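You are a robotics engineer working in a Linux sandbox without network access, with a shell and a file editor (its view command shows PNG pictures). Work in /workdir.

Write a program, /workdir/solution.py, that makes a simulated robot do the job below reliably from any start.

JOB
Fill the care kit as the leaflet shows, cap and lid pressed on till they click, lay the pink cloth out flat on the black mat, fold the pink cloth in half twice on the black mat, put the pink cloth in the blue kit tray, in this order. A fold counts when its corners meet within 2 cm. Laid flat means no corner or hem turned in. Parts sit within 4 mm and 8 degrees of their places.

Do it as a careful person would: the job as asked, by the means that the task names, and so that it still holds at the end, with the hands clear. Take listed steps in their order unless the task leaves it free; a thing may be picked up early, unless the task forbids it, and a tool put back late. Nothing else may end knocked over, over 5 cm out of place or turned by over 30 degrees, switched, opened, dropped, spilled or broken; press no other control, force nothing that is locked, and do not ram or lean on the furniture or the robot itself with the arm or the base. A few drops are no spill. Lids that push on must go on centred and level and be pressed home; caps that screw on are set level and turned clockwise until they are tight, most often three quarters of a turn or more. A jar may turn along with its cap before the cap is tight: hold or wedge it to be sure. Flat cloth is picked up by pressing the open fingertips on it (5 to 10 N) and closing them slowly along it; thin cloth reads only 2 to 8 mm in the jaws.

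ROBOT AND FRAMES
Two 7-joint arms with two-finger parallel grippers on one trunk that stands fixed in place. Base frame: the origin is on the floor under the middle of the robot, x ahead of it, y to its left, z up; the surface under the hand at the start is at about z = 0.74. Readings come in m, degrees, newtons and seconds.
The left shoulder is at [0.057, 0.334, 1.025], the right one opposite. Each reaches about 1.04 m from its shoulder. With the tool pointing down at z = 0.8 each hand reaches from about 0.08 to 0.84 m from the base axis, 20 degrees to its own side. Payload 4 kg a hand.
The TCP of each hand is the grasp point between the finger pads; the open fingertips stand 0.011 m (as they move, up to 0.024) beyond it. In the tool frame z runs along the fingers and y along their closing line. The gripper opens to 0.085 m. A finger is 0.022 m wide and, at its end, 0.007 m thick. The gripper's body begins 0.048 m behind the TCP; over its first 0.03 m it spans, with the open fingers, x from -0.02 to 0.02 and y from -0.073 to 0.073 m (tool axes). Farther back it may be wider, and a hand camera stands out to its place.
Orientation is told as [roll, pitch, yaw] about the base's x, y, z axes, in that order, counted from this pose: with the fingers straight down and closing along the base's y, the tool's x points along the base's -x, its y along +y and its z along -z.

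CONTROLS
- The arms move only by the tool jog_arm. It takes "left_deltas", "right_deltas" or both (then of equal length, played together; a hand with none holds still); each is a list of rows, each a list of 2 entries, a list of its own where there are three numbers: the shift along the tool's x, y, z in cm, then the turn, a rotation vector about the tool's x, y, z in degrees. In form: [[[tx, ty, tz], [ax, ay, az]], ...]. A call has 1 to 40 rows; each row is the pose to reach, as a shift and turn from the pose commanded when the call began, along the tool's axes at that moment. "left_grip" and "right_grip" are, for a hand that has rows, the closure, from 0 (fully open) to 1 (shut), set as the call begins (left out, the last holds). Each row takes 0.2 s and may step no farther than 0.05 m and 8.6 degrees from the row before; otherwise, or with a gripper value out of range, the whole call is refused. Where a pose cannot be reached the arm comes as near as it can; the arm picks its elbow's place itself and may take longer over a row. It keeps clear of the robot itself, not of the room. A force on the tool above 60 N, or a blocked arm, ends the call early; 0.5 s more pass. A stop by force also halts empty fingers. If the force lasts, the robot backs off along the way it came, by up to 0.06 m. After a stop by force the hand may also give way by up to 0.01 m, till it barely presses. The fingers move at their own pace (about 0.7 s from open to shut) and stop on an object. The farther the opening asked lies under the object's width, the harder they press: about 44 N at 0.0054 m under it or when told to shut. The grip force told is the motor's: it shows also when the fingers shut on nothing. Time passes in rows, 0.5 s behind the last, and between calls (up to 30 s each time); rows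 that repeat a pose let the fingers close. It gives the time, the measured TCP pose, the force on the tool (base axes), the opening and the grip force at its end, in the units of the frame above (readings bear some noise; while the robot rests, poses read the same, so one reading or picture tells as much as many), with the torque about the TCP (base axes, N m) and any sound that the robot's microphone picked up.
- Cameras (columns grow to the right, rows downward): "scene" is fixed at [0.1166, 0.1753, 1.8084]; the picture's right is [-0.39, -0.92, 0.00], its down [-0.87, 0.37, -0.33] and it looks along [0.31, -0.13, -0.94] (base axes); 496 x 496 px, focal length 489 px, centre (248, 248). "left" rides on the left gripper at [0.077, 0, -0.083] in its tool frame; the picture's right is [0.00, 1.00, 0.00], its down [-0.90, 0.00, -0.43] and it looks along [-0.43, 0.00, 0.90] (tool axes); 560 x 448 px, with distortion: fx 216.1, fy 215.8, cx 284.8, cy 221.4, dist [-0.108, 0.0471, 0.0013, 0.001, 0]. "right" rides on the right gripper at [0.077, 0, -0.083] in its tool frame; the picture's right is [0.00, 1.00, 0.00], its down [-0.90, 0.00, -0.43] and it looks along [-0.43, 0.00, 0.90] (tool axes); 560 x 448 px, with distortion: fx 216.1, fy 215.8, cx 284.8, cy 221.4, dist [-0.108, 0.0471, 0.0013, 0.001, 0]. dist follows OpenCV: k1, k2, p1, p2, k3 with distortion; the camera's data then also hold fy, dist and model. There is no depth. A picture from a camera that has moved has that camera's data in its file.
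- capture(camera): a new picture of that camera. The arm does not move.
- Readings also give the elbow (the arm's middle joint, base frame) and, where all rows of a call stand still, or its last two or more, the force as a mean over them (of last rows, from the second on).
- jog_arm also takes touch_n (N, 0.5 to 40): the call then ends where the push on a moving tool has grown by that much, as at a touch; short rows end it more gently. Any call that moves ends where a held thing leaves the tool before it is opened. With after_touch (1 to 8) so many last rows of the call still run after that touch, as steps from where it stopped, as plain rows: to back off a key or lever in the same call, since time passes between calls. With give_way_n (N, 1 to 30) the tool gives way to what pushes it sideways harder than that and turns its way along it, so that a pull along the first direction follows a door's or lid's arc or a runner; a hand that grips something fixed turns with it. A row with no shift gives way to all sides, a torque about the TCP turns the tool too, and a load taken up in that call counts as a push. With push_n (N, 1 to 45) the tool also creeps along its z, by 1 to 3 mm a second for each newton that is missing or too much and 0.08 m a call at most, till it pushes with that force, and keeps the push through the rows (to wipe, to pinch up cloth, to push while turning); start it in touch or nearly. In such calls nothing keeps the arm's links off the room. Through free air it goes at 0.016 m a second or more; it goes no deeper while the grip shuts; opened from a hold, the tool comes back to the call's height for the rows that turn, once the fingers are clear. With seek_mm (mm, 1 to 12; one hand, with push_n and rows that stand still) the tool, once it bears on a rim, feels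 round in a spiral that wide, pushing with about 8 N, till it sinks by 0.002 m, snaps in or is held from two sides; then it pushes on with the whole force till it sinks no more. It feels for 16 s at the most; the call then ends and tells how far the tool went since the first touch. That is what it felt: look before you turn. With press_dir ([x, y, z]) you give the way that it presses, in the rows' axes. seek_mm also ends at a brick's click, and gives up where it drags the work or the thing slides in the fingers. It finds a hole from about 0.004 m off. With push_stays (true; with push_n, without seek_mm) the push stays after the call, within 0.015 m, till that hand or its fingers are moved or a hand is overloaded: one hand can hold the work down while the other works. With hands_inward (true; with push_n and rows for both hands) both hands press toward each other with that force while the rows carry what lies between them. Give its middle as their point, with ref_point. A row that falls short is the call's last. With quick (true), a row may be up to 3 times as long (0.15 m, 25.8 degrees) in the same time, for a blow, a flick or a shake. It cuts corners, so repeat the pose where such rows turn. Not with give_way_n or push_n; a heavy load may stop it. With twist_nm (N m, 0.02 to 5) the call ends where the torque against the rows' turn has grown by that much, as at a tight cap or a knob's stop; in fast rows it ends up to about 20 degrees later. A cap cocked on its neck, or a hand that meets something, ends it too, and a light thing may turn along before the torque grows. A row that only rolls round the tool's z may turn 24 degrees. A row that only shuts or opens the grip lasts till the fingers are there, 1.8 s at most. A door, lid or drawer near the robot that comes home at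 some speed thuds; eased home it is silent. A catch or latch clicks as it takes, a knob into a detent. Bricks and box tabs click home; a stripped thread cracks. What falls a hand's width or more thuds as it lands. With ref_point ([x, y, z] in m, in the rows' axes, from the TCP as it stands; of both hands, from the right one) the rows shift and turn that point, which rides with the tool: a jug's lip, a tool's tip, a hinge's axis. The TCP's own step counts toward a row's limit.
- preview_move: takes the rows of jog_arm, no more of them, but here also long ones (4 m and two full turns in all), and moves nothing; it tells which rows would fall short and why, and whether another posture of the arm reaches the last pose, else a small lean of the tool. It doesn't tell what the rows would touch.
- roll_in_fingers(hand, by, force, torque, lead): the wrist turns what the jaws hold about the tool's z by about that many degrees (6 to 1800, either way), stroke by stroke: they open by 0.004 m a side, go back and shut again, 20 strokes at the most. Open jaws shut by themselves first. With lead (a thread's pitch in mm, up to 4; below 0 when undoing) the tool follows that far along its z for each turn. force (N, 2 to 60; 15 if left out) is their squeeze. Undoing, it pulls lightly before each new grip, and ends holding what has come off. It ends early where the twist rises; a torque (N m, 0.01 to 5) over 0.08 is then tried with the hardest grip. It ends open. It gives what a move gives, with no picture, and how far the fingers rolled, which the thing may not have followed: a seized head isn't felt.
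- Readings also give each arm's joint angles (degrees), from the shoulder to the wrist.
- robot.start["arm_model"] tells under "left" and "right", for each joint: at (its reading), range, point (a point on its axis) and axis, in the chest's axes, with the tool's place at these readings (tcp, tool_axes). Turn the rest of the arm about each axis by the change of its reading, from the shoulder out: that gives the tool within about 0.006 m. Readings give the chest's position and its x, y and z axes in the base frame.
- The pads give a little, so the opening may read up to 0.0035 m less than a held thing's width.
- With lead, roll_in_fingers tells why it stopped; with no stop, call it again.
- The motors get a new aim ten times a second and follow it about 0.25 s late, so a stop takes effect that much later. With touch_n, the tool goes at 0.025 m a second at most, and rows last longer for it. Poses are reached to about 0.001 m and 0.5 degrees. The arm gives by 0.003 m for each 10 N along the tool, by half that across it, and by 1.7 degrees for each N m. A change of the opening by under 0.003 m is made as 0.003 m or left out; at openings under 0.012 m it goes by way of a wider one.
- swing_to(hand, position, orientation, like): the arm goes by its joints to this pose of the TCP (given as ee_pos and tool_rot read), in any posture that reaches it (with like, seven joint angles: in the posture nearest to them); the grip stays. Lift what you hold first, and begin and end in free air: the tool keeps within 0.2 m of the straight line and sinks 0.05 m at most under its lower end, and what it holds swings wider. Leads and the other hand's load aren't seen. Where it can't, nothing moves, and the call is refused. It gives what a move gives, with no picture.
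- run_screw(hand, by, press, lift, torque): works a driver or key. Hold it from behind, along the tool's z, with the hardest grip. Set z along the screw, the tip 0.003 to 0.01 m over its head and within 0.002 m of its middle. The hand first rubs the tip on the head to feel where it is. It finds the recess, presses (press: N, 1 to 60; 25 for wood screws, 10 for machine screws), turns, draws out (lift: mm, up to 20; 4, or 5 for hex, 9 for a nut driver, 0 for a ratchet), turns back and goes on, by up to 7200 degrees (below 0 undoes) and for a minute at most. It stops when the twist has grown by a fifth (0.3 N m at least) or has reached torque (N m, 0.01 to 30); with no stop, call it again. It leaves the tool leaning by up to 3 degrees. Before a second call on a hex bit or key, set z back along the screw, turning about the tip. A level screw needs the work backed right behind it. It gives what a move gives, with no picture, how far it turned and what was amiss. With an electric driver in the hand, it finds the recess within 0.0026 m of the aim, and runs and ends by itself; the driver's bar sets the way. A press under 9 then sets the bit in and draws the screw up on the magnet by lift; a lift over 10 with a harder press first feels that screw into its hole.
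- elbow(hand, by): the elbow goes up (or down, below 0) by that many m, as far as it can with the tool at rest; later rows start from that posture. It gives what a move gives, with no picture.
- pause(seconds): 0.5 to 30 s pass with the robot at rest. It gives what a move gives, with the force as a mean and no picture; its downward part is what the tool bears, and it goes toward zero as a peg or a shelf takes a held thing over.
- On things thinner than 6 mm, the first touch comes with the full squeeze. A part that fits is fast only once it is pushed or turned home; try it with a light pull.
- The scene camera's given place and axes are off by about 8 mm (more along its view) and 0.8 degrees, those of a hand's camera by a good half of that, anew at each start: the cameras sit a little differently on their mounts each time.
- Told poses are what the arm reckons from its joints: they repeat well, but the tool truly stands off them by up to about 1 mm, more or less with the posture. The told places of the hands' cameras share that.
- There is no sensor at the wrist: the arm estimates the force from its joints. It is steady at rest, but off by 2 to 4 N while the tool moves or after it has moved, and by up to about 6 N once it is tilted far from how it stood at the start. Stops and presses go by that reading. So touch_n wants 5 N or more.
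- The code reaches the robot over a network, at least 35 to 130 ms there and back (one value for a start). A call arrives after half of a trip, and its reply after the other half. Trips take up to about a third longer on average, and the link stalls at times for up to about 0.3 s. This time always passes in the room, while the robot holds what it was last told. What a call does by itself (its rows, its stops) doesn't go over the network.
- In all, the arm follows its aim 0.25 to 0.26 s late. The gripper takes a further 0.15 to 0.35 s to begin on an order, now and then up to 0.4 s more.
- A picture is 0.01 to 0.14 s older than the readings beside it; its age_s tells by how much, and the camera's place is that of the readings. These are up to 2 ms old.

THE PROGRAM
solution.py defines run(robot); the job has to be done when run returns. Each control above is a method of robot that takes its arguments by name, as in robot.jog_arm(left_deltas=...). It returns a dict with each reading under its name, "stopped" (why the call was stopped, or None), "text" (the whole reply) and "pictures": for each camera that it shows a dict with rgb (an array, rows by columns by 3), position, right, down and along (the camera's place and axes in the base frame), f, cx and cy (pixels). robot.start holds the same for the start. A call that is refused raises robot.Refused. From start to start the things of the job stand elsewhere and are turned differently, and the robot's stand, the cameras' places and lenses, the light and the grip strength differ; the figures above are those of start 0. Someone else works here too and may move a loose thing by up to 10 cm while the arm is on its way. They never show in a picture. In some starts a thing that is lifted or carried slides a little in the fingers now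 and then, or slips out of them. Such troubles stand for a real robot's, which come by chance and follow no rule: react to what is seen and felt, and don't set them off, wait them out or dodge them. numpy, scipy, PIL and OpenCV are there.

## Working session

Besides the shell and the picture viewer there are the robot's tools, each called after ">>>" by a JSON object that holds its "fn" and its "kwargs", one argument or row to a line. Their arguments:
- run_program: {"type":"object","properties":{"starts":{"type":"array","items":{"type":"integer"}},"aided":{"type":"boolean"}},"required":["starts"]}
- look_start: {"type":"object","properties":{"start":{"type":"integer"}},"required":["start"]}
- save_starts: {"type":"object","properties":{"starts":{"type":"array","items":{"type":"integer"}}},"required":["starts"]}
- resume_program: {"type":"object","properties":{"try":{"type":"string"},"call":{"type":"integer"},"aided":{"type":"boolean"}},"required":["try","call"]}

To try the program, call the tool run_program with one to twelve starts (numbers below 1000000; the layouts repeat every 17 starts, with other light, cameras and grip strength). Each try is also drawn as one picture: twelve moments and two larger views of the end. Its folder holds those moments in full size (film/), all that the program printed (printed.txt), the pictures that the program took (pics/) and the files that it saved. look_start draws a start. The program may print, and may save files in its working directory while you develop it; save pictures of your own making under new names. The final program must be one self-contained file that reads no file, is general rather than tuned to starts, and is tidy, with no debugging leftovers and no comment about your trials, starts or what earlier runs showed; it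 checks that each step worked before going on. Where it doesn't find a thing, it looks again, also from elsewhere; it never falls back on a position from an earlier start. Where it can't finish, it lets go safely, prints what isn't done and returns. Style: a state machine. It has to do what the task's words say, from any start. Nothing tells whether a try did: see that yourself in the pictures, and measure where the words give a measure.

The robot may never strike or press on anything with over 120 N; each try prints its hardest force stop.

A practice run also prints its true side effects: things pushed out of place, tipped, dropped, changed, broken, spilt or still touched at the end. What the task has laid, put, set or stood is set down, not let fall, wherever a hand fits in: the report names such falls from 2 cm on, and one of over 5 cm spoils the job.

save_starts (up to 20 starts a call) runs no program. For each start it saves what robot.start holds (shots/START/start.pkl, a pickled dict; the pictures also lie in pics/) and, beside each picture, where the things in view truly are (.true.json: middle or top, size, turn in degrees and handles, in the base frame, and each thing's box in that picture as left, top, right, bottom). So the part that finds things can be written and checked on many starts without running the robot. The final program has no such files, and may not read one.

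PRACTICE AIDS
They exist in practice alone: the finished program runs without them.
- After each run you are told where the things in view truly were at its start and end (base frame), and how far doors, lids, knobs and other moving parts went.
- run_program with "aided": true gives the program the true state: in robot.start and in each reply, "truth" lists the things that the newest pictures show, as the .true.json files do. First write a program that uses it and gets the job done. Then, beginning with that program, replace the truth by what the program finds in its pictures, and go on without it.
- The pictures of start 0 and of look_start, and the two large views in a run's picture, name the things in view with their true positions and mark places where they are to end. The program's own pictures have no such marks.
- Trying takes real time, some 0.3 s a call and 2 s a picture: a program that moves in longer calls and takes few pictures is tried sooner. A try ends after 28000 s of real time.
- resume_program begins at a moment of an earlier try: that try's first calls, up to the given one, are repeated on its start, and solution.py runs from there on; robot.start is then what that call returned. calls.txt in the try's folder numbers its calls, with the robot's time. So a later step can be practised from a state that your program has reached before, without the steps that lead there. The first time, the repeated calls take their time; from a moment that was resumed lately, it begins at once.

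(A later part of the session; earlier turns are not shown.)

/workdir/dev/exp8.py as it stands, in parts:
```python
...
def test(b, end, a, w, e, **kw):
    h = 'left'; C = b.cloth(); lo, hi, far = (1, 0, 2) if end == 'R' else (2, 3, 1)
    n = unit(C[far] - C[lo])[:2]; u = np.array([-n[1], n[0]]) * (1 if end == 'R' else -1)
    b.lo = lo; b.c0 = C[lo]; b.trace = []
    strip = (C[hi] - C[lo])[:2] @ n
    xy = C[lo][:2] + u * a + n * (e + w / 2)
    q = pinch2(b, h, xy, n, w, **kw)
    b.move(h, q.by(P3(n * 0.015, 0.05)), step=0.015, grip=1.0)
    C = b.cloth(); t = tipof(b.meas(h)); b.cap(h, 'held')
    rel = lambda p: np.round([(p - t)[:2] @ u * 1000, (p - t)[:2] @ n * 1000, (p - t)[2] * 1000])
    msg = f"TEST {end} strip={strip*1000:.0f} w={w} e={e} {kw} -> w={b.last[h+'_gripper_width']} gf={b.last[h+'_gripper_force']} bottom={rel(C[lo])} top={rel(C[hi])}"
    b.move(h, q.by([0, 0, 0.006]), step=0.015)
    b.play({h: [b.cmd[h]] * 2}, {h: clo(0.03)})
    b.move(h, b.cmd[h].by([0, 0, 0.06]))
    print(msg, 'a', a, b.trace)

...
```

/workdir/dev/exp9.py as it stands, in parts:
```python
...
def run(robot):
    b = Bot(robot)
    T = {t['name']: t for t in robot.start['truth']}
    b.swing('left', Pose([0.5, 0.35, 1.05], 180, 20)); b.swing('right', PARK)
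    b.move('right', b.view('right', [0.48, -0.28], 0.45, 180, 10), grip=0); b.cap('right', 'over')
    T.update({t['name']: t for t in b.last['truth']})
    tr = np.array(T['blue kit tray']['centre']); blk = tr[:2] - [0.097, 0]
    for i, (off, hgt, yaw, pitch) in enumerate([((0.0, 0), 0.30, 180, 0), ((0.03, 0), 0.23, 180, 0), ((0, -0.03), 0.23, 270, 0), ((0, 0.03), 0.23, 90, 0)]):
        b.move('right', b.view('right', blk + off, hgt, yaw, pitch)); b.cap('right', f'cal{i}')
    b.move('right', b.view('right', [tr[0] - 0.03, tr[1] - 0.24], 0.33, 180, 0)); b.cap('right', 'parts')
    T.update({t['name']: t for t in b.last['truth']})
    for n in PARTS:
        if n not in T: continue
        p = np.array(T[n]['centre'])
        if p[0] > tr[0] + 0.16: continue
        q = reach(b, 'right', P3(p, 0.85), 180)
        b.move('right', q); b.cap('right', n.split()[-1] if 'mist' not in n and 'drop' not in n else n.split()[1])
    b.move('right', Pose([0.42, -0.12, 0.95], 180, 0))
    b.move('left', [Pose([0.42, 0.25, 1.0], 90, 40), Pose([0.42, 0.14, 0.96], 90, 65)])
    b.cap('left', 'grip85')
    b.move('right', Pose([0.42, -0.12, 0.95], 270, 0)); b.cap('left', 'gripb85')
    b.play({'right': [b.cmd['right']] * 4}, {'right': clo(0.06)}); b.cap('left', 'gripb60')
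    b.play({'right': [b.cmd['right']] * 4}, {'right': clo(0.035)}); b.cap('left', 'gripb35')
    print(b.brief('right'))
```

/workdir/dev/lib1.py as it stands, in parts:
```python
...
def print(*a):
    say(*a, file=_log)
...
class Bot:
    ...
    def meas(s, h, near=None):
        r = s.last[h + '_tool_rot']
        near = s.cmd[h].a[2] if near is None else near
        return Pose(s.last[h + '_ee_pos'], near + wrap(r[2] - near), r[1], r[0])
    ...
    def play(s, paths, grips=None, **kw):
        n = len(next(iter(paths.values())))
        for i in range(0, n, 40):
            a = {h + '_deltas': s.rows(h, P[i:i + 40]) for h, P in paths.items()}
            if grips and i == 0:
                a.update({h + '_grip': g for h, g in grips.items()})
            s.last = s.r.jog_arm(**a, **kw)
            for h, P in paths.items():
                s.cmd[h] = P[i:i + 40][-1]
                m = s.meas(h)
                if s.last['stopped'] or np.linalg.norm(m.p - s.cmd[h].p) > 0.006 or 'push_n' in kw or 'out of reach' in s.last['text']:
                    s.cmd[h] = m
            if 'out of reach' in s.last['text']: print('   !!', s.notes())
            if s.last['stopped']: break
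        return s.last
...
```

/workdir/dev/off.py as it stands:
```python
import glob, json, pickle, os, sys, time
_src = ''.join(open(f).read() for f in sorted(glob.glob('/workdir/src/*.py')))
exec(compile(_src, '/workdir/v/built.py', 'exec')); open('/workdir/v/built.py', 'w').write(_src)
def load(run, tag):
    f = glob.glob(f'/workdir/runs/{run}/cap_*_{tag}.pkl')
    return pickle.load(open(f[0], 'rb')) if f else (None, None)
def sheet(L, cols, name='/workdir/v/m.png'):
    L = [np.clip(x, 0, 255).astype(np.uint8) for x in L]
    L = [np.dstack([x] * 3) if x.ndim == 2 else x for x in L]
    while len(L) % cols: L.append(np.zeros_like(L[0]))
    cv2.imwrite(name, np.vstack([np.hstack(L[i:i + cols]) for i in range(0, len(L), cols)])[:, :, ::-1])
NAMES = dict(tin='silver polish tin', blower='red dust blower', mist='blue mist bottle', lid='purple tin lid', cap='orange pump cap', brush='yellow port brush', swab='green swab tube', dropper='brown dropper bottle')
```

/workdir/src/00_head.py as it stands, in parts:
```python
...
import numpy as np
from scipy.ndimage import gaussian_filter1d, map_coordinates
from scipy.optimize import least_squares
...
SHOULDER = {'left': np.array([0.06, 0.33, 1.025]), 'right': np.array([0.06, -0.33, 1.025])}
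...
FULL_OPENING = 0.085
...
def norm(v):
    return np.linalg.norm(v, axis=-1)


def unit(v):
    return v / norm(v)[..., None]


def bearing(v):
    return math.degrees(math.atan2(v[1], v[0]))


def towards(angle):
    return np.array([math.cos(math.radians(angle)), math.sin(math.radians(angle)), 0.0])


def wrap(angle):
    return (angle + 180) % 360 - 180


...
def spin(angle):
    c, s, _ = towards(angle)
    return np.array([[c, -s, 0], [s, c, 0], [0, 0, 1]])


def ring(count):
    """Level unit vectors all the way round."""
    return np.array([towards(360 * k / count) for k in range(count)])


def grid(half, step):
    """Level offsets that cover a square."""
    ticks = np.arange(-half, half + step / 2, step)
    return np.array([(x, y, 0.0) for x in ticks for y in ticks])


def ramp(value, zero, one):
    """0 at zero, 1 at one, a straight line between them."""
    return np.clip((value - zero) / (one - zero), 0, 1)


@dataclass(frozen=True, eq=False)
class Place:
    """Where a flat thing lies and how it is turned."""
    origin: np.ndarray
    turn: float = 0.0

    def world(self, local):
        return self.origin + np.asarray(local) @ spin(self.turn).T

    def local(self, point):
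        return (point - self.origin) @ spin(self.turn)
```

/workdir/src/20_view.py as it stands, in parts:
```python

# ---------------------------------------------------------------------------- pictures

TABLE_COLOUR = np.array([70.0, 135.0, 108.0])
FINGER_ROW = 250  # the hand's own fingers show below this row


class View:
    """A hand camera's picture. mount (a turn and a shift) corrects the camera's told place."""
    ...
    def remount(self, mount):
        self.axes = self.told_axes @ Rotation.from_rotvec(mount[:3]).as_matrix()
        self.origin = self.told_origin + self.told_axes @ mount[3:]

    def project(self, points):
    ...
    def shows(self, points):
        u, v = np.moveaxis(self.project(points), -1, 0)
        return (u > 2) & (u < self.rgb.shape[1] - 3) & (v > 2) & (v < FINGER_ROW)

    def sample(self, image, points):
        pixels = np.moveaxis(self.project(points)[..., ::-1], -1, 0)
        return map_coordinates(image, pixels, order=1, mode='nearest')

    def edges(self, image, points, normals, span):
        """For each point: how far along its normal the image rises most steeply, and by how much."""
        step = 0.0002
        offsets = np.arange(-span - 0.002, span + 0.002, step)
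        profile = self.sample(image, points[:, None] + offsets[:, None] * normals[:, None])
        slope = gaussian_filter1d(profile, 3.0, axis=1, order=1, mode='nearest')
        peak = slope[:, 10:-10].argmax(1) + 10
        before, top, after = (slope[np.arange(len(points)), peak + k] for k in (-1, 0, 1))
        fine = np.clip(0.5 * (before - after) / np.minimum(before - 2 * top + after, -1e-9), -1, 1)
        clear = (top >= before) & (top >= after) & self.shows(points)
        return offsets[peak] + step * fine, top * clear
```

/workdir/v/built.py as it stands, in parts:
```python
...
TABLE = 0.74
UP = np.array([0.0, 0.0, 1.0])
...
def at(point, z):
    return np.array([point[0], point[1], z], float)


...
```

```bash
cd /workdir; python3 - <<'E'
s=open('src/20_view.py').read()
s=s.replace('''TABLE_COLOUR = np.array([70.0, 135.0, 108.0])
FINGER_ROW = 250  # the hand's own fingers show below this row
''','''TABLE_COLOUR = np.array([77.0, 145.0, 123.0])
FINGER_ROW = 250  # the hand's own fingers show below this row
COLOURS = ('table', 'tray', 'grey', 'white', 'dark', 'red', 'orange', 'brown', 'yellow', 'green',
           'blue', 'purple')


def sort_colours(rgb):
    """How well each pixel fits each of COLOURS, with the green table as the white balance."""
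    red, green, blue = np.moveaxis(rgb, -1, 0)
    table = rgb[(green > 1.4 * red) & (green > 0.98 * blue) & (green > 50)]
    gain = TABLE_COLOUR / np.median(table, 0) if len(table) > 500 else 1.0
    balanced = (cv2.GaussianBlur(rgb, (0, 0), 0.6) * gain / 255).astype(np.float32)
    hue, sat, value = np.moveaxis(cv2.cvtColor(balanced, cv2.COLOR_RGB2HSV), -1, 0)

    def tint(middle, half, least):
        return ramp(np.abs(wrap(hue - middle)), half + 8, half) * ramp(sat, least - 0.12, least)

    pale = ramp(sat, 0.36, 0.24)
    return np.stack([
        tint(161, 7, 0.33), tint(217, 10, 0.36), pale * ramp(value, 0.22, 0.32),
        pale * ramp(value, 0.36, 0.52), np.maximum(ramp(value, 0.2, 0.13), pale * ramp(value, 0.5, 0.4)),
        tint(0, 9, 0.55), tint(33, 13, 0.4), tint(25, 15, 0.42) * ramp(value, 0.7, 0.55),
        tint(60, 12, 0.5), tint(134, 11, 0.5), tint(211, 10, 0.68), tint(270, 15, 0.28)], -1)
''')
s=s.replace('''    def edges(self''','''    def colour_at(self, points, colour):
        """How well the points fit a colour, given by its name or by one number for each point."""
        u, v = np.moveaxis(np.rint(self.project(points)).astype(int), -1, 0)
        index = COLOURS.index(colour) if isinstance(colour, str) else colour
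        return self.colours[v.clip(0, self.rgb.shape[0] - 1), u.clip(0, self.rgb.shape[1] - 1), index]

    def edges(self''')
s+='''

@dataclass(frozen=True, eq=False)
class Outline:
    """Points on a thing's edges, in its own frame; the normals lead to where shade(rgb) is higher."""
    points: np.ndarray
    normals: np.ndarray
    shade: np.ndarray


def rectangle(low, high, z):
    """Points on a rectangle's sides, clear of its corners, and their outward normals."""
    points, normals = [], []
    for along, across in ((0, 1), (1, 0)):
        for side, sign in ((low, -1), (high, 1)):
            for t in np.linspace(low[along] + 0.015, high[along] - 0.015, 24):
                points.append(np.eye(3)[along] * t + np.eye(3)[across] * side[across] + UP * z)
                normals.append(np.eye(3)[across] * sign)
    return np.array(points), np.array(normals)


def align(outline, place, views, mount=None):
    """Moves place till the outline lies on the edges in the views; corrects mount too if given.

    Returns the place, the mount and the share of the outline in view that found its edge.
    """
    def placed(x):
        return Place(at(x[:2], place.origin[2]), math.degrees(x[2]))

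    def misfits(x):
        moved = placed(x).world(outline.points)
        found = [] if mount is None else [x[3:6] / 0.03, x[6:] / 0.02]
        for view, (keep, pixels, across) in zip(views, seen):
            if mount is not None:
                view.remount(x[3:])
            found.append(((view.project(moved[keep]) - pixels) * across).sum(1))
        return np.concatenate(found)

    x = np.r_[place.origin[:2], math.radians(place.turn), [] if mount is None else mount]
    for span in (0.014, 0.008, 0.004, 0.002, 0.002):
        points, normals = placed(x).world(outline.points), outline.normals @ spin(placed(x).turn).T
        seen = []
        for view in views:
            offsets, strength = view.edges(view.rgb @ outline.shade, points, normals, span)
            keep = strength > 0.35
            edge = (points + offsets[:, None] * normals)[keep]
            pixels = view.project(edge)
            tangent = unit(view.project(edge + 0.001 * np.cross(UP, normals[keep])) - pixels)
            seen.append((keep, pixels, tangent[:, ::-1] * [1, -1]))
        if sum(keep.sum() for keep, _, _ in seen) < 30:
            return place, mount, 0.0
        x = least_squares(misfits, x, loss='cauchy', f_scale=150 * span, x_scale=0.001).x
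    good = (np.abs(misfits(x)) < 0.8).sum() / sum(view.shows(points).sum() for view in views)
    return placed(x), x[3:], good
'''
open('src/20_view.py','w').write(s)
E
cat > src/30_kitsee.py <<'E'


# ---------------------------------------------------------------------------- the kit

TRAY_FLOOR = TABLE + 0.004
BLOCK_TOP = TABLE + 0.020
TRAY_RIM = TABLE + 0.024
TRAY_HALF = np.array([0.1475, 0.1])
COMPARTMENT = np.array([0.0475, 0.0, 0.0])  # its middle, in the tray's frame
POCKETS = {  # x and y in the tray's frame, radius
    'tin': (-0.0794, -0.0632, 0.0225), 'blower': (-0.0792, 0.0007, 0.0196),
    'mist': (-0.0750, 0.0686, 0.0155), 'brush': (-0.1274, -0.0551, 0.0140),
    'swab': (-0.1252, 0.0089, 0.0100), 'dropper': (-0.1210, 0.0687, 0.0124)}
GREY_SHADE = np.array([1.0, 0.0, -0.65])  # high on the grey block, low on all that borders on it


def tray_outline(empty):
    """The grey block's sides and the rims of its empty pockets."""
    points, normals = rectangle((-0.1475, -0.1), (-0.0525, 0.1), BLOCK_TOP - TABLE)
    points, normals = [points], [-normals]
    for x, y, radius in (POCKETS[name] for name in empty):
        points.append([x, y, BLOCK_TOP - TABLE] + radius * ring(36))
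        normals.append(ring(36))
    return Outline(np.vstack(points), np.vstack(normals), GREY_SHADE)


def spot_tray(view):
    """A rough place of the tray: a big blue square with the grey block beside it."""
    cells = at(view.origin, TRAY_RIM - 0.004) + grid(0.5, 0.005)
    side = math.isqrt(len(cells))
    blue = view.shows(cells) & (view.colour_at(cells, 'tray') > 0.5)
    blue = cv2.morphologyEx(blue.reshape(side, side).astype(np.uint8), cv2.MORPH_OPEN, np.ones((7, 7)))
    count, labels, stats, _ = cv2.connectedComponentsWithStats(blue)
    if count < 2 or stats[1:, 4].max() * 0.005 ** 2 < 0.02:
        return None
    square = cells[labels.ravel() == 1 + stats[1:, 4].argmax()]
    middle, _, turn = cv2.minAreaRect(square[:, :2].astype(np.float32))
    places = [Place(at(middle, TABLE) - COMPARTMENT[0] * towards(a), wrap(a)) for a in turn + np.arange(4) * 90]
    block = [-0.1, 0, BLOCK_TOP - TABLE] + grid(0.04, 0.01) * [1, 2, 0]
    return max(places, key=lambda place: view.colour_at(place.world(block), 'grey').mean()
               - view.colour_at(place.world(block), 'dark').mean())
E
cat > /tmp/a.py <<'E'
exec(open('/workdir/dev/off.py').read())
res={k:[] for k in POCKETS}; sides=[]; MM={}
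for r in (0,1,2,4,5,8,12,13):
    t0=time.time(); m=np.zeros(6)
    V=[]
    for tag in ('over','cal0','cal1','cal2','cal3','parts'):
        p,t=load(f'027_start{r}',tag); V.append(View(p,m))
    tr=np.array([x for x in t if x['name']=='blue kit tray'][0]['centre'])
    pl=spot_tray(V[0]); a=(pl.origin-tr)[:2]*1000,pl.turn
    pl,_,g0=align(tray_outline(POCKETS),pl,V[:1]); b=(pl.origin-tr)[:2]*1000,pl.turn
    pl,m,g=align(tray_outline(POCKETS),pl,V,m); MM[r]=m
    print(r,a[0].round(),round(a[1],1),b[0].round(),round(b[1],1),round(g0,2),'|',((pl.origin-tr)[:2]*1000).round(1),round(pl.turn,2),np.degrees(m[:3]).round(2),(m[3:]*1000).round(1),round(g,2),round(time.time()-t0,1))
    o=tray_outline(POCKETS); P=pl.world(o.points); N=o.normals@spin(pl.turn).T
    per=[]
    for v in V[1:]:
        d,s=v.edges(v.rgb@o.shade,P,N,0.002); d=np.where(s>0.35,d,np.nan)*1000
        sides.append([np.nanmedian(d[i*24:i*24+24]) for i in range(4)]); e=[]
        for i,k in enumerate(POCKETS):
            dd=d[96+i*36:132+i*36]; ok=np.isfinite(dd)
            if ok.sum()>30: x=np.linalg.lstsq(np.c_[ring(36)[:,:2],np.ones(36)][ok],dd[ok],rcond=None)[0]; res[k].append(x); e.append(x[:2])
        per.append(np.mean(e,0).round(2).tolist())
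    print('    ',per)
print(np.nanmedian(sides,0))
for k in res: print(k,(np.array(POCKETS[k])*1000+np.median(res[k],0)).round(2),np.std(res[k],0).round(2))
pickle.dump(MM,open('/tmp/MM.pkl','wb'))
E
python3 /tmp/a.py 2>&1 | grep -v -i warn
```

```text
  sides.append([np.nanmedian(d[i*24:i*24+24]) for i in range(4)]); e=[]
0 [-1. -0.] 0.0 [ 2. -1.] 0.7 0.76 | [-0.7  0.3] 0.14 [-0.07 -0.23  0.29] [ 2.9  3.7 -4.8] 0.9 1.2
     [[0.11, -0.2], [0.03, -0.07], [0.09, 0.0], [0.14, -0.0], [0.66, -0.39]]
1 [ 7. 10.] 0.0 [5. 7.] 0.5 0.92 | [-0.1  1.8] 0.13 [-0.44  0.04  0.43] [2.5 1.2 2.2] 0.86 1.1
     [[0.39, -0.08], [0.3, 0.22], [0.09, -0.17], [-0.05, 0.01], [0.37, -0.95]]
2 [-6.  8.] 0.0 [-5.  5.] 0.1 0.93 | [ 1.8 -1.2] 0.17 [0.11 0.01 0.01] [ 8.3 -5.5 -7.2] 0.92 1.0
     [[0.02, -0.18], [0.23, -0.03], [0.09, -0.07], [0.14, 0.04], [0.04, -0.44]]
4 [-1. -1.] 0.0 [ 4. -2.] 0.4 0.87 | [-0.7  0.4] 0.09 [-0.18 -0.41  0.12] [ 1.5  2.9 -1.4] 0.9 1.0
     [[-0.02, -0.17], [-0.01, -0.23], [0.02, 0.12], [0.37, 0.02], [0.45, -0.27]]
5 [6. 1.] 0.0 [3. 0.] -0.1 0.93 | [-1.9  0.5] 0.2 [ 0.06 -0.02 -0.14] [-0.6  3.7  5. ] 0.93 1.1
     [[0.17, -0.06], [-0.06, -0.04], [0.18, -0.04], [0.15, -0.12], [0.38, -0.47]]
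8 [ 7. -1.] 0.0 [ 5. -3.] 0.3 0.94 | [0.2 0.7] 0.13 [ 0.32 -0.14  0.35] [-3.4  6.3  4.4] 0.92 1.1
     [[0.13, 0.04], [-0.22, -0.14], [0.31, 0.15], [0.5, -0.27], [0.37, -0.13]]
12 [-1.  5.] 0.0 [-1.  5.] 1.0 0.98 | [-1.  -1.3] -0.06 [0.37 0.15 0.64] [ 3.3  5.1 -2.7] 0.89 1.0
     [[0.13, -0.25], [0.4, -0.37], [-0.1, -0.02], [0.23, 0.27], [0.47, -0.61]]
13 [ 3. 11.] 0.0 [2. 7.] 0.0 0.68 | [1.2 0.5] 0.1 [0.05 0.2  0.09] [ 2.9 -1.   7. ] 0.82 1.1
     [[0.11, -0.03], [0.22, -0.09], [0.0, -0.03], [0.07, 0.13], [0.81, -0.67]]
[ 0.19554913 -0.91699551 -0.85405561  0.62696915]
tin [-79.27 -63.39  22.5 ] [0.22 0.29 0.19]
blower [-79.01   0.64  19.63] [0.2  0.23 0.22]
mist [-74.84  68.48  15.48] [0.25 0.24 0.18]
brush [-127.21  -55.21   13.97] [0.23 0.27 0.23]
swab [-125.08    8.79   10.06] [0.22 0.25 0.25]
dropper [-120.78   68.57   12.42] [0.23 0.3  0.25]
```

```bash
cd /workdir; cat > /tmp/a.py <<'E'
exec(open('/workdir/dev/off.py').read())
import warnings; warnings.simplefilter('ignore')
D={}
for r in (0,1,2,4,5,8,12,13):
    D[r]=[View(load(f'027_start{r}',tag)[0],np.zeros(6)) for tag in ('over','cal0','cal1','cal2','cal3')]
for it in range(3):
    res={k:[] for k in POCKETS}; sides=[]
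    for r,V in D.items():
        for v in V: v.remount(np.zeros(6))
        pl,m,g=align(tray_outline(POCKETS),spot_tray(V[0]),V,np.zeros(6))
        for v in V[1:]:
            p2,_,_=align(tray_outline([]),pl,[v])
            o=tray_outline(POCKETS); P=p2.world(o.points); N=o.normals@spin(p2.turn).T
            d,s=v.edges(v.rgb@o.shade,P,N,0.002); d=np.where(s>0.35,d,np.nan)*1000
            sides.append([np.nanmedian(d[i*24:i*24+24]) for i in range(4)])
            for i,k in enumerate(POCKETS):
                dd=d[96+i*36:132+i*36]; ok=np.isfinite(dd)
                if ok.sum()>30 and np.isfinite(sides[-1]).all(): res[k].append(np.linalg.lstsq(np.c_[ring(36)[:,:2],np.ones(36)][ok],dd[ok],rcond=None)[0])
    print(np.nanmedian(sides,0))
    for k in res: POCKETS[k]=tuple(np.array(POCKETS[k])+np.median(res[k],0)/1000); print(k,(np.array(POCKETS[k])*1000).round(2),np.std(res[k],0).round(2))
E
python3 /tmp/a.py | tail -7
```

```text
[-0.05827624 -0.08289524 -0.00430351  0.00596452]
tin [-78.32 -63.68  22.46] [0.1  0.08 0.07]
blower [-78.29   0.08  19.69] [0.07 0.08 0.06]
mist [-74.34  67.78  15.48] [0.1  0.09 0.09]
brush [-126.17  -55.76   13.95] [0.15 0.11 0.09]
swab [-124.31    8.06    9.96] [0.18 0.11 0.2 ]
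dropper [-120.23   67.79   12.41] [0.12 0.08 0.13]
```

```bash
cd /workdir; python3 - <<'E'
s=open('src/30_kitsee.py').read()
a=s.index("    'tin': (-0.0794"); b=s.index("GREY_SHADE =")
s=s[:a]+'''    'tin': (-0.0783, -0.0637, 0.0225), 'blower': (-0.0783, 0.0001, 0.0197),
    'mist': (-0.0743, 0.0678, 0.0155), 'brush': (-0.1262, -0.0558, 0.0140),
    'swab': (-0.1243, 0.0081, 0.0100), 'dropper': (-0.1202, 0.0678, 0.0124)}
'''+s[b:]
s+='''

class Part:
    """A round part. profile lists (height, radius, colour up to the next entry), in mm from its foot."""

    def __init__(self, profile, hold, rim):
        self.hold = hold / 1000  # the fingertips' height over the foot
        self.rim = np.array(rim) / 1000  # height and radius of the circle that shows from straight above
        self.heights, self.radii = np.array([entry[:2] for entry in profile]).T / 1000
        self.height, self.radius = self.heights[-1], self.radii.max()
        points, normals, areas, colours = [], [], [], []
        for k, (_, _, colour) in enumerate(profile[:-1]):
            rise, flare = np.diff(self.heights)[k], np.diff(self.radii)[k]
            length = math.hypot(rise, flare)
            bands = math.ceil(length / 0.006)
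            for t in (np.arange(bands) + 0.5) / bands if colour else ():
                radius = self.radii[k] + t * flare
                points.append(ring(12) * radius + UP * (self.heights[k] + t * rise))
                normals.append((ring(12) * rise - UP * flare) / length)
                areas += [radius * length / bands] * 12
                colours += [COLOURS.index(colour)] * 12
        self.points, self.normals = np.vstack(points), np.vstack(normals)
        self.areas, self.colours = np.array(areas), np.array(colours)

    def likeness(self, views, feet, axes=np.eye(3), floor=0.0):
        """For each foot point: do the views show the part's colours there, and not around it?"""
        points = feet[:, None] + self.points @ axes.T
        normals = self.normals @ axes.T
        total, weight = np.zeros(len(feet)), np.zeros(len(feet))
        for view in views:
            shown = view.shows(points) & (points[..., 2] > floor)
            facing = (unit(view.origin - points) * normals).sum(-1)
            face = np.maximum(facing, 0) * self.areas * shown + 1e-15
            side = np.exp(-(facing / 0.25) ** 2) * self.areas * shown + 1e-15
            inside = np.average(view.colour_at(points, self.colours), 1, face)
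            around = np.average(view.colour_at(points + 0.0035 * normals, self.colours), 1, side)
            share = shown.sum(1) / (points[..., 2] > floor).sum(1)
            total += share * (inside - 0.7 * around)
            weight += share
        return total / np.maximum(weight, 1)


PARTS = {
    'blower': Part([(0, 19, 'red'), (20, 19, 'red'), (35, 20.5, 'red'), (52, 16, 'red'), (62, 5, None),
                    (88, 2, None), (88, 0, None)], 24, (38, 20.3)),
    'lid': Part([(0, 22.5, 'purple'), (11, 22.5, 'purple'), (11, 0, None)], 1.5, (11, 22.5)),
    'mist': Part([(0, 15, 'blue'), (18, 15, None), (48, 15, 'blue'), (58, 15, 'blue'), (64, 9, 'white'),
                  (74, 9, 'white'), (74, 6.5, 'white'), (89, 6.5, 'white'), (89, 0, None)], 36, (58, 15)),
    'tin': Part([(0, 22, None), (23, 22, None), (23, 20, 'white'), (30, 20, 'white'), (30, 0, None)],
                17.5, (30, 20)),
    'cap': Part([(0, 11.5, 'brown'), (14, 11.5, 'orange'), (28, 11, 'orange'), (28, 0, None)], 8, (28, 11)),
    'brush': Part([(0, 13.5, 'yellow'), (36, 13.5, None), (36, 11, 'dark'), (53, 14, 'dark'),
                   (60, 12, 'dark'), (60, 0, None)], 20, (54, 14)),
    'swab': Part([(0, 9.5, 'green'), (20, 9.5, None), (44, 9.5, 'green'), (56, 9.5, 'white'),
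                  (66, 9.5, 'white'), (66, 0, None)], 36, (66, 9.5)),
    'dropper': Part([(0, 12, 'brown'), (12, 12, None), (34, 12, 'brown'), (40, 12, 'brown'), (46, 7.5, 'dark'),
                     (56, 7.5, 'dark'), (56, 4.5, 'dark'), (68, 4.5, 'dark'), (68, 0, None)], 22, (40, 12))}


def best_foot(part, views, feet, axes=np.eye(3), floor=0.0):
    """The best of the feet, sharpened, and its likeness."""
    for finer in (grid(0.004, 0.002), grid(0.0015, 0.0005), np.zeros((1, 3))):
        likeness = part.likeness(views, feet, axes, floor)
        feet = feet[likeness.argmax()] + finer
    return feet[0], likeness.max()


def spot_part(part, views, feet):
    """Where among the feet the part stands most likely, and its likeness there."""
    hint = np.zeros(len(feet))
    for view in views:
        for colour in set(part.colours):
            middle = feet + UP * part.points[part.colours == colour, 2].max()
            hint += view.colour_at(middle, colour) * view.shows(middle)
    return best_foot(part, views, feet[hint.argsort()[-500:]])
'''
open('src/30_kitsee.py','w').write(s)
E
cat > /tmp/a.py <<'E'
exec(open('/workdir/dev/off.py').read())
MM=pickle.load(open('/tmp/MM.pkl','rb'))
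for r in (0,1,2,4,5,8,12,13):
    t0=time.time(); T={}
    V=[]
    for tag in ('over','parts','cal2'):
        p,t=load(f'027_start{r}',tag); V.append(View(p,MM[r])); T.update({x['name']:x for x in t})
    T.update({x['name']:x for x in json.load(open(glob.glob(f'/workdir/shots/{r}/pics/*scene.true.json')[0]))['things']})
    tr=at(T['blue kit tray']['centre'],TABLE)
    feet=tr+[0.08,-0.15,0]+grid(0.32,0.004); feet=feet[(np.abs((feet-tr)[:,:2])>TRAY_HALF+0.005).any(1)&(feet[:,1]<tr[1]+0.1)&(feet[:,0]>tr[0]-0.22)]
    out=[]
    for n,part in PARTS.items():
        c=at(T[NAMES[n]]['centre'],TABLE)
        f,l=spot_part(part,V,feet)
        f2,l2=spot_part(part,V,feet[norm(feet-c)>0.03])
        out.append(f'{n} {l:.2f}/{l2:.2f} {((f-c)[:2]*1000).round().astype(int)}')
    print(r,' | '.join(out),round(time.time()-t0,1))
E
python3 /tmp/a.py
```

```text
0 blower 0.82/0.22 [0 2] | lid 0.94/0.17 [1 1] | mist 0.28/0.28 [-253  -62] | tin 0.71/0.61 [ 2 -4] | cap 0.87/0.47 [-2  2] | brush 0.77/0.45 [-3  2] | swab 0.85/0.85 [105  -5] | dropper 0.53/0.29 [0 1] 2.1
1 blower 0.50/0.38 [-9  7] | lid 0.92/0.00 [-1  3] | mist 0.55/0.22 [1 3] | tin 0.68/0.48 [-1  0] | cap 0.94/0.42 [ 6 -3] | brush 0.69/0.33 [-1  1] | swab 0.57/0.57 [-233 -111] | dropper 0.60/0.28 [-1  0] 1.9
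2 blower 0.81/0.15 [6 0] | lid 0.92/0.15 [ 2 -1] | mist 0.31/0.24 [13 -7] | tin 0.71/0.56 [-2 -3] | cap 0.78/0.44 [-1  0] | brush 0.82/0.51 [5 1] | swab 0.67/0.67 [-267    0] | dropper 0.53/0.27 [-1 -1] 1.9
4 blower 0.80/0.18 [-1  0] | lid 0.86/0.16 [-1  1] | mist 0.62/0.25 [-4  2] | tin 0.78/0.62 [-4  1] | cap 0.71/0.71 [334  10] | brush 0.77/0.37 [-2  1] | swab 0.71/0.57 [-2  1] | dropper 0.43/0.24 [-5  0] 1.9
5 blower 0.80/0.25 [-3  0] | lid 0.92/0.00 [-1  1] | mist 0.24/0.24 [-336  207] | tin 0.68/0.60 [ 2 -4] | cap 0.92/0.52 [ 1 -1] | brush 0.83/0.32 [1 0] | swab 0.71/0.61 [-4  2] | dropper 0.57/0.27 [-2  1] 1.9
8 blower 0.29/0.29 [-470 -259] | lid 0.89/0.00 [2 0] | mist 0.60/0.22 [-1  0] | tin 0.72/0.60 [2 0] | cap 0.90/0.53 [ 0 -1] | brush 0.69/0.35 [1 0] | swab 0.47/0.47 [-106  221] | dropper 0.60/0.26 [1 1] 1.9
12 blower 0.86/0.16 [-2 -1] | lid 0.93/0.17 [0 1] | mist 0.26/0.26 [-249 -137] | tin 0.69/0.61 [-4  4] | cap 0.89/0.36 [0 0] | brush 0.45/0.45 [-23 143] | swab 0.76/0.67 [-5 -1] | dropper 0.63/0.28 [-3  1] 1.9
13 blower 0.63/0.28 [-1  1] | lid 0.96/0.00 [1 1] | mist 0.50/0.23 [0 0] | tin 0.70/0.65 [ 6 -3] | cap 0.73/0.46 [2 0] | brush 0.82/0.46 [5 2] | swab 0.70/0.70 [  86 -140] | dropper 0.58/0.28 [2 2] 1.9
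```

```bash
cd /workdir; cat > /tmp/a.py <<'E'
exec(open('/workdir/dev/off.py').read())
MM=pickle.load(open('/tmp/MM.pkl','rb'))
rows=[]
for n in ('mist','swab','dropper','brush','cap'):
  L=[]
  for r in (0,1,2,4,5,8,12,13):
    for tag in ('over','parts'):
        p,t=load(f'027_start{r}',tag); v=View(p,MM[r]); T={x['name']:x for x in t}
        if NAMES[n] not in T: continue
        c=np.array(T[NAMES[n]]['centre'])
        if not v.shows(c): continue
        u=v.project(c); cut=lambda im: cv2.resize(cv2.getRectSubPix(im.astype(np.float32),(40,40),tuple(u)),(120,120),interpolation=cv2.INTER_NEAREST)
        cs=list(dict.fromkeys(PARTS[n].colours)); m=np.zeros_like(v.rgb)
        for i,k in enumerate(cs): m[...,i]=v.colours[...,k]*255
        L.append(np.vstack([cut(v.rgb),cut(m)]))
  rows+= (L+[np.zeros_like(L[0])]*12)[:12]
sheet(rows,12)
E
python3 /tmp/a.py
```

```text
(no output)
```

View /workdir/v/m.png

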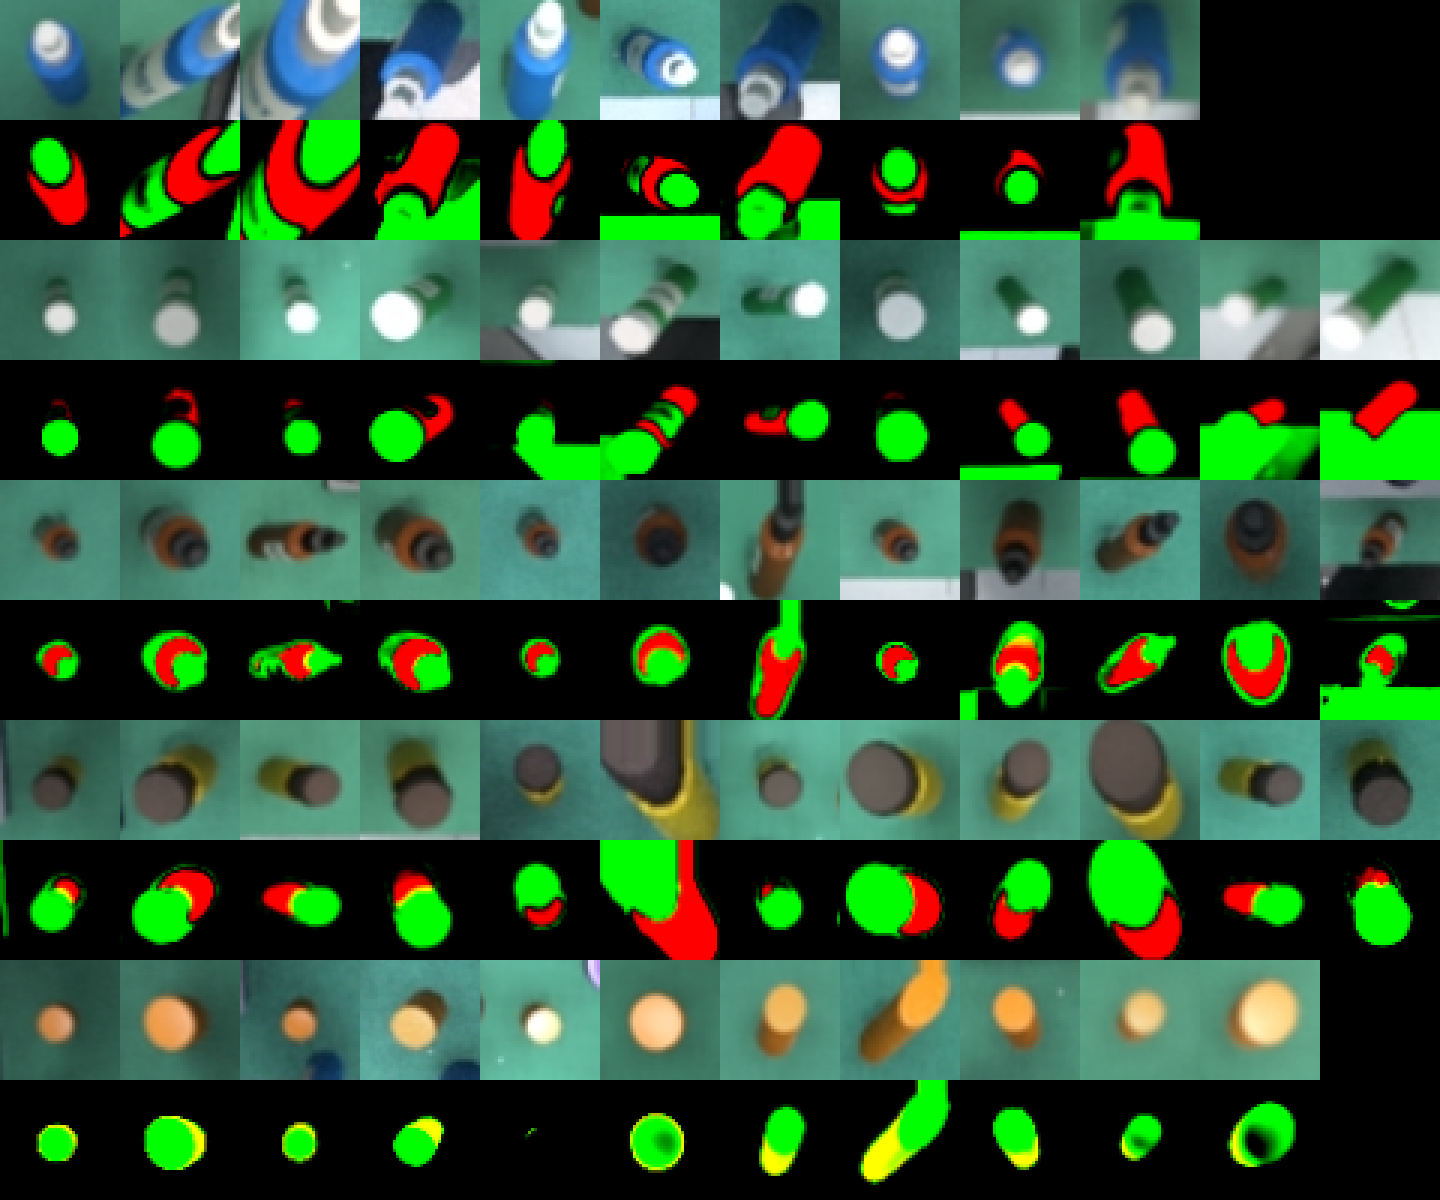

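```bash
cd /workdir; python3 - <<'E'
s=open('src/30_kitsee.py').read()
s=s[:s.index('\nclass Part:')]+'''
class Part:
    """A round part. profile lists (height, radius, colour up to the next entry), in mm from its foot."""

    SLANTS = 36  # pictures of it are kept for this many slants of the line of sight

    def __init__(self, profile, hold, rim):
        self.hold = hold / 1000  # the fingertips' height over the foot
        self.rim_height, self.rim_radius = np.array(rim) / 1000  # its outline from straight above
        self.heights, self.radii = np.array([entry[:2] for entry in profile]).T / 1000
        self.bands = np.array([COLOURS.index(entry[2]) if entry[2] else -1 for entry in profile])
        self.height, self.radius = self.heights[-1], self.radii.max()
        self.width = 2 * np.interp(self.hold + np.arange(0, 0.03, 0.001), self.heights, self.radii, right=0).max()
        tall, wide = math.hypot(self.height / 2, self.radius) + 0.007, self.radius + 0.007
        self.pixels = np.stack(np.meshgrid(np.arange(-wide, wide, 0.0025), np.arange(-tall, tall, 0.0025)), -1)
        colours, weights = zip(*(self.draw(math.pi * k / self.SLANTS) for k in range(self.SLANTS + 1)))
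        self.pixels, self.colours, self.weights = self.pixels.reshape(-1, 2), np.array(colours), np.array(weights)

    def draw(self, slant):
        """The colour of each pixel from this slant, and its weight: positive on the part, negative around it."""
        side, up, depth = self.pixels[..., :1], self.pixels[..., 1:], np.arange(0.06, -0.06, -0.0005)
        z = self.height / 2 + up * math.sin(slant) + depth * math.cos(slant)
        out = np.hypot(side, depth * math.sin(slant) - up * math.cos(slant))
        solid = out < np.interp(z, self.heights, self.radii, left=-1, right=-1)
        met = np.take_along_axis(z, solid.argmax(-1)[..., None], -1)[..., 0]
        gap, nearest = distance_transform_edt(~solid.any(-1), return_indices=True)
        colours = self.bands[np.searchsorted(self.heights, met) - 1][tuple(nearest)]
        weights = np.zeros(gap.shape)
        for colour in set(self.bands) - {-1}:
            on, around = (colours == colour) & (gap == 0), (colours == colour) & (gap > 1.1) & (gap < 2.9)
            weights += math.sqrt(on.sum()) * (on / max(on.sum(), 1) - 0.7 * around / max(around.sum(), 1))
        return colours.ravel(), weights.ravel() / max(weights[weights > 0].sum(), 1e-9)

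    def likeness(self, views, middles, axis=UP):
        """For each of the middles: do the views show the part's colours there, and not around it?"""
        total, seen = np.zeros(len(middles)), np.zeros(len(middles))
        for view in views:
            sight = unit(view.origin - middles)
            side = unit(np.cross(axis, sight) + 1e-9)
            slant = np.rint(np.arccos(np.clip(sight @ axis, -1, 1)) / math.pi * self.SLANTS).astype(int)
            points = middles[:, None] + self.pixels @ np.stack([side, np.cross(sight, side)], 1)
            weights = self.weights[slant] * view.shows(points)
            total += (weights * view.colour_at(points, self.colours[slant])).sum(1)
            seen += np.maximum(weights, 0).sum(1)
        return total / np.maximum(seen, 1)

    def sharpen(self, views, middles, axis=UP):
        """The likeliest of the middles, made more exact, and its likeness."""
        for finer in (grid(0.004, 0.002), grid(0.0014, 0.0007), np.zeros((1, 3))):
            likeness = self.likeness(views, middles, axis)
            middles = middles[likeness.argmax()] + finer
        return middles[0], likeness.max()

    def spot(self, views, feet):
        """Where among the feet the part most likely stands, and its likeness there."""
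        hint, seen = np.zeros(len(feet)), np.zeros(len(feet))
        for view, k in itertools.product(views, np.flatnonzero(self.bands >= 0)):
            band = feet + UP * self.heights[k:k + 2].mean()
            hint += view.colour_at(band, self.bands[k]) * view.shows(band) * (1 if self.bands[k] > DARK else 0.3)
            seen += view.shows(band)
        order = (hint / np.maximum(seen, 1)).argsort()
        middle, likeness = self.sharpen(views, feet[order[-600:]] + UP * self.height / 2)
        return middle - UP * self.height / 2, likeness


DARK = COLOURS.index('dark')
PARTS = {
    'blower': Part([(0, 19, 'red'), (20, 19, 'red'), (35, 20.5, 'red'), (52, 16, 'red'), (62, 5, None),
                    (88, 2, None)], hold=24, rim=(38, 20.3)),
    'lid': Part([(0, 22.5, 'purple'), (11, 22.5, None)], hold=1.5, rim=(11, 22.5)),
    'mist': Part([(0, 15, 'blue'), (18, 15, None), (48, 15, 'blue'), (58, 15, 'blue'), (64, 9, 'white'),
                  (74, 9, 'white'), (75, 6.5, 'white'), (89, 6.5, None)], hold=36, rim=(58, 15)),
    'cap': Part([(0, 11.5, 'orange'), (28, 11, None)], hold=8, rim=(28, 11)),
    'tin': Part([(0, 22, None), (23, 22, None), (24, 20, 'white'), (30, 20, None)], hold=17.5, rim=(30, 20)),
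    'brush': Part([(0, 13.5, 'yellow'), (35, 13.5, 'yellow'), (36, 11, 'dark'), (53, 14, 'dark'),
                   (60, 12, None)], hold=20, rim=(54, 14)),
    'swab': Part([(0, 9.5, 'green'), (20, 9.5, None), (44, 9.5, 'green'), (56, 9.5, 'white'),
                  (66, 9.5, None)], hold=36, rim=(66, 9.5)),
    'dropper': Part([(0, 12, 'brown'), (12, 12, None), (34, 12, 'brown'), (40, 12, 'brown'), (46, 7.5, 'dark'),
                     (56, 7.5, 'dark'), (57, 4.5, 'dark'), (68, 4.5, None)], hold=22, rim=(40, 12))}


def centre_of_rings(view, guess, radius):
    """The point near guess round which the view, taken from straight above, shows the crispest rings."""
    offsets = np.arange(radius - 0.004, radius + 0.0025, 0.0004)[:, None, None] * ring(40)
    for steps in (grid(0.004, 0.0008), grid(0.0008, 0.0002), grid(0.0002, 0.00005)):
        centres = guess + steps
        rings = np.stack([view.sample(view.rgb[..., k], centres[:, None, None] + offsets) for k in range(3)], -1)
        slope = np.diff(np.sqrt(rings + 5), axis=1)
        slope /= np.sqrt(np.sqrt((slope ** 2).sum((1, 3), keepdims=True)) + 0.3)
        guess = centres[(slope.mean(2) ** 2).sum((1, 2)).argmax()]
    return guess
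'''
open('src/30_kitsee.py','w').write(s)
s=open('src/00_head.py').read()
s=s.replace('import gaussian_filter1d, map','import distance_transform_edt, gaussian_filter1d, map')
open('src/00_head.py','w').write(s)
s=open('src/20_view.py').read()
s=s.replace("tint(211, 10, 0.68)","tint(212, 10, 0.62)").replace("tint(33, 13, 0.4)","tint(33, 14, 0.36)")
open('src/20_view.py','w').write(s)
E
cat > src/10_hands.py <<'E'


# ---------------------------------------------------------------------------- hands

class Interrupted(Exception):
    """A move did not get where it should: something was in the way, or left the fingers."""


class GiveUp(Exception):
    """The job cannot be finished."""


def tip_length(opening):
    """How far the fingertips stand beyond the grasp point."""
    return 0.0245 - 0.0135 * (opening / FULL_OPENING) ** 3


@dataclass(frozen=True, eq=False)
class Pose:
    """A hand's grasp point. Its camera stands out toward heading and the fingers close across that;
    pitch leans the fingers toward the heading, roll to the left of it."""
    point: np.ndarray
    heading: float = 0.0
    pitch: float = 0.0
    roll: float = 0.0

    @property
    def angles(self):
        return np.array([self.heading, self.pitch, self.roll])

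    @property
    def axes(self):
        turn = Rotation.from_euler('xyz', [self.roll, -self.pitch, self.heading], degrees=True)
        return turn.as_matrix() * [1, -1, -1]

    @property
    def tip(self):
        return self.point + self.axes[:, 2] * tip_length(0)

    def shifted(self, shift):
        return replace(self, point=self.point + shift)

    def at_least(self, z):
        return self.shifted(UP * max(0, z - self.point[2]))

    def holding(self, on_tool, point):
        """The same attitude, with the point on_tool (in the tool's axes) at point."""
        return replace(self, point=point - self.axes @ on_tool)

    def blend(self, other, share):
        return Pose(self.point + (other.point - self.point) * share,
                    *(self.angles + (other.angles - self.angles) * share))


def azimuth(hand, point):
    return bearing(point - SHOULDER[hand])


def reachable(hand, pose):
    wrist = norm(pose.point - 0.31 * pose.axes[:, 2] - SHOULDER[hand])
    return 0.28 < wrist < 0.712 and abs(pose.heading - azimuth(hand, pose.point)) <= 135


LEANS = sorted(itertools.product(range(-60, 61, 3), repeat=2), key=lambda lean: math.hypot(*lean))


def reaching(hand, on_tool, point, heading, pitch=0.0):
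    """The pose that has on_tool at point and leans no more than the arm needs."""
    poses = (Pose(point, heading, pitch + p, r).holding(on_tool, point) for p, r in LEANS)
    return next((pose for pose in poses if reachable(hand, pose)), Pose(point, heading, pitch).holding(on_tool, point))


class Hands:
    """Both arms, moved in base coordinates."""

    def __init__(self, robot):
        self.robot = robot
        self.reading = robot.start
        self.mounts = {hand: np.zeros(6) for hand in SHOULDER}

    def pose(self, hand):
        point = np.array(self.reading[hand + '_ee_pos'], float)
        roll, pitch, yaw = self.reading[hand + '_tool_rot']
        ahead = azimuth(hand, point)
        return Pose(point, ahead + wrap(yaw + 180 - ahead), pitch, -roll)

    def opening(self, hand):
        return self.reading[hand + '_gripper_width']

    def look(self, hand):
        return View(self.robot.capture(camera=hand)['pictures'][hand], self.mounts[hand])

    def play(self, paths, opening=None, **options):
        """Runs a list of poses for each hand, one a row. Returns why it stopped early, or None."""
        for first in range(0, len(next(iter(paths.values()))), 40):
            call = {}
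            for hand, path in paths.items():
                now = self.pose(hand)
                call[hand + '_deltas'] = [
                    [((pose.point - now.point) @ now.axes * 100).tolist(),
                     Rotation.from_matrix(now.axes.T @ pose.axes).as_rotvec(degrees=True).tolist()]
                    for pose in [now.blend(path[first], 0.5)] * (first > 0) + path[first:first + 40]][-40:]
                if opening is not None:
                    call[hand + '_grip'] = float(np.clip(1 - opening / FULL_OPENING, 0, 1))
            self.reading = self.robot.jog_arm(**call, **options)
            if self.reading['stopped']:
                return self.reading['stopped']
        return None

    def paths(self, ways, step):
        """Straight lines through each hand's waypoints, cut into rows that keep the hands in step."""
        ways = {hand: [self.pose(hand)] + (way if isinstance(way, list) else [way]) for hand, way in ways.items()}
        paths = {hand: [] for hand in ways}
        for k in range(1, len(next(iter(ways.values())))):
            rows = max(math.ceil(max(norm(way[k].point - way[k - 1].point) / step,
                                     norm(way[k].angles - way[k - 1].angles) / 7.5, 0.01)) for way in ways.values())
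            for hand, way in ways.items():
                paths[hand] += [way[k - 1].blend(way[k], (row + 1) / rows) for row in range(rows)]
        return paths

    def move(self, step=0.04, opening=None, **ways):
        """Moves through free air; a hand is given a pose or a list of them."""
        paths = self.paths(ways, step)
        stopped = self.play(paths, opening)
        if stopped or any(norm(self.pose(hand).point - path[-1].point) > 0.02 for hand, path in paths.items()):
            raise Interrupted(stopped or 'out of reach')

    def settle(self, hand, pose):
        """Takes out what a longer move has left over."""
        for _ in range(3):
            now = self.pose(hand)
            if norm(now.point - pose.point) < 0.0003 and norm(now.angles - pose.angles) < 0.3:
                break
            self.move(**{hand: pose})

    def feel(self, hand, pose, force=6):
        """Moves slowly toward pose; tells whether the hand met something on the way."""
        return bool(self.play(self.paths({hand: pose}, 0.004), touch_n=force))

    def press(self, hand, force, rows, opening=None, **options):
        """Stands still and presses straight down."""
        now = self.pose(hand)
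        return self.play({hand: [now] * rows}, opening, push_n=force, press_dir=(-UP @ now.axes).tolist(), **options)

    def set_opening(self, opening, *hands):
        self.play({hand: [self.pose(hand)] for hand in hands}, opening)

    def swing(self, hand, pose):
        """Goes to pose by the joints, elbow up and the wrist in the middle of its range."""
        sign, ahead = (1 if hand == 'right' else -1), azimuth(hand, pose.point)
        self.reading = self.robot.swing_to(
            hand=hand, position=pose.point.tolist(), orientation=[-pose.roll, pose.pitch, wrap(pose.heading + 180)],
            like=[sign * ahead, 0, 0, 105, 0, 55, sign * (pose.heading - ahead)])
E
cat > /tmp/a.py <<'E'
t0=__import__('time').time()
exec(open('/workdir/dev/off.py').read()); print(time.time()-t0)
MM=pickle.load(open('/tmp/MM.pkl','rb'))
for r in (0,1,2,4,5,8,12,13):
    t0=time.time(); T={}
    V=[]
    for tag in ('over','parts','cal2','tin'):
        p,t=load(f'027_start{r}',tag); V.append(View(p,MM[r])); T.update({x['name']:x for x in t})
    T.update({x['name']:x for x in json.load(open(glob.glob(f'/workdir/shots/{r}/pics/*scene.true.json')[0]))['things']})
    tr=at(T['blue kit tray']['centre'],TABLE)
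    feet=tr+[0.08,-0.15,0]+grid(0.32,0.004); feet=feet[(np.abs((feet-tr)[:,:2])>TRAY_HALF+0.005).any(1)&(feet[:,1]<tr[1]+0.1)&(feet[:,0]>tr[0]-0.22)]
    out=[]
    for n,part in PARTS.items():
        c=at(T[NAMES[n]]['centre'],TABLE)
        if not any(v.shows(c+UP*part.height) for v in V): continue
        f,l=part.spot(V,feet)
        f2,l2=part.spot(V,feet[norm(feet-c)>0.03])
        out.append(f'{n} {l:.2f}/{l2:.2f} {((f-c)[:2]*1000).round().astype(int)}')
    print(r,' | '.join(out),round(time.time()-t0,1))
E
python3 /tmp/a.py
```

```text
1.929450511932373
0 blower 0.82/0.29 [0 4] | lid 0.90/0.15 [0 0] | mist 0.65/0.41 [3 0] | cap 0.89/0.39 [-1  2] | tin 1.00/0.88 [-3  0] | brush 0.75/0.43 [-2  2] | swab 0.60/0.45 [-4  1] | dropper 0.58/0.41 [-1  0] 8.4
1 lid 0.81/0.00 [-4  2] | mist 0.75/0.27 [ 1 -4] | cap 0.96/0.52 [ 5 -3] | tin 0.96/0.85 [0 3] | brush 0.69/0.22 [-3  0] | dropper 0.57/0.39 [-2 -1] 5.5
2 blower 0.82/0.32 [8 1] | lid 0.84/0.14 [ 1 -2] | cap 0.80/0.44 [ 0 -1] | tin 0.89/0.89 [191 143] | brush 0.80/0.37 [3 1] | dropper 0.66/0.33 [ 0 -1] 5.8
4 blower 0.77/0.36 [-4 -5] | lid 0.73/0.13 [-4  0] | mist 0.81/0.35 [3 0] | cap 0.74/0.74 [332   9] | tin 0.98/0.89 [-2  0] | brush 0.73/0.42 [-1  2] | swab 0.58/0.45 [-3  1] 7.0
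5 blower 0.76/0.32 [-4  0] | lid 0.82/0.00 [-3  1] | cap 0.92/0.53 [ 0 -2] | tin 0.88/0.88 [ 100 -278] | brush 0.76/0.27 [-2  1] | swab 0.44/0.38 [-3  2] | dropper 0.64/0.42 [-5  0] 6.5
8 lid 0.88/0.00 [ 3 -1] | mist 0.59/0.34 [-2 -1] | cap 0.96/0.51 [-1 -2] | tin 0.97/0.90 [-2 -1] | brush 0.67/0.26 [-1  1] | swab 0.64/0.37 [-2 -1] | dropper 0.72/0.40 [0 1] 6.0
12 blower 0.86/0.21 [-3  0] | lid 0.90/0.15 [2 0] | mist 0.63/0.41 [0 1] | cap 0.91/0.39 [1 0] | tin 0.96/0.84 [-3 -4] | swab 0.69/0.41 [-5 -1] | dropper 0.63/0.33 [-3  0] 5.8
13 lid 0.85/0.00 [0 0] | mist 0.45/0.38 [-2  0] | cap 0.87/0.41 [1 0] | tin 0.97/0.90 [-1  2] | brush 0.85/0.28 [5 2] | swab 0.45/0.36 [-2  4] | dropper 0.68/0.42 [1 0] 4.5
```

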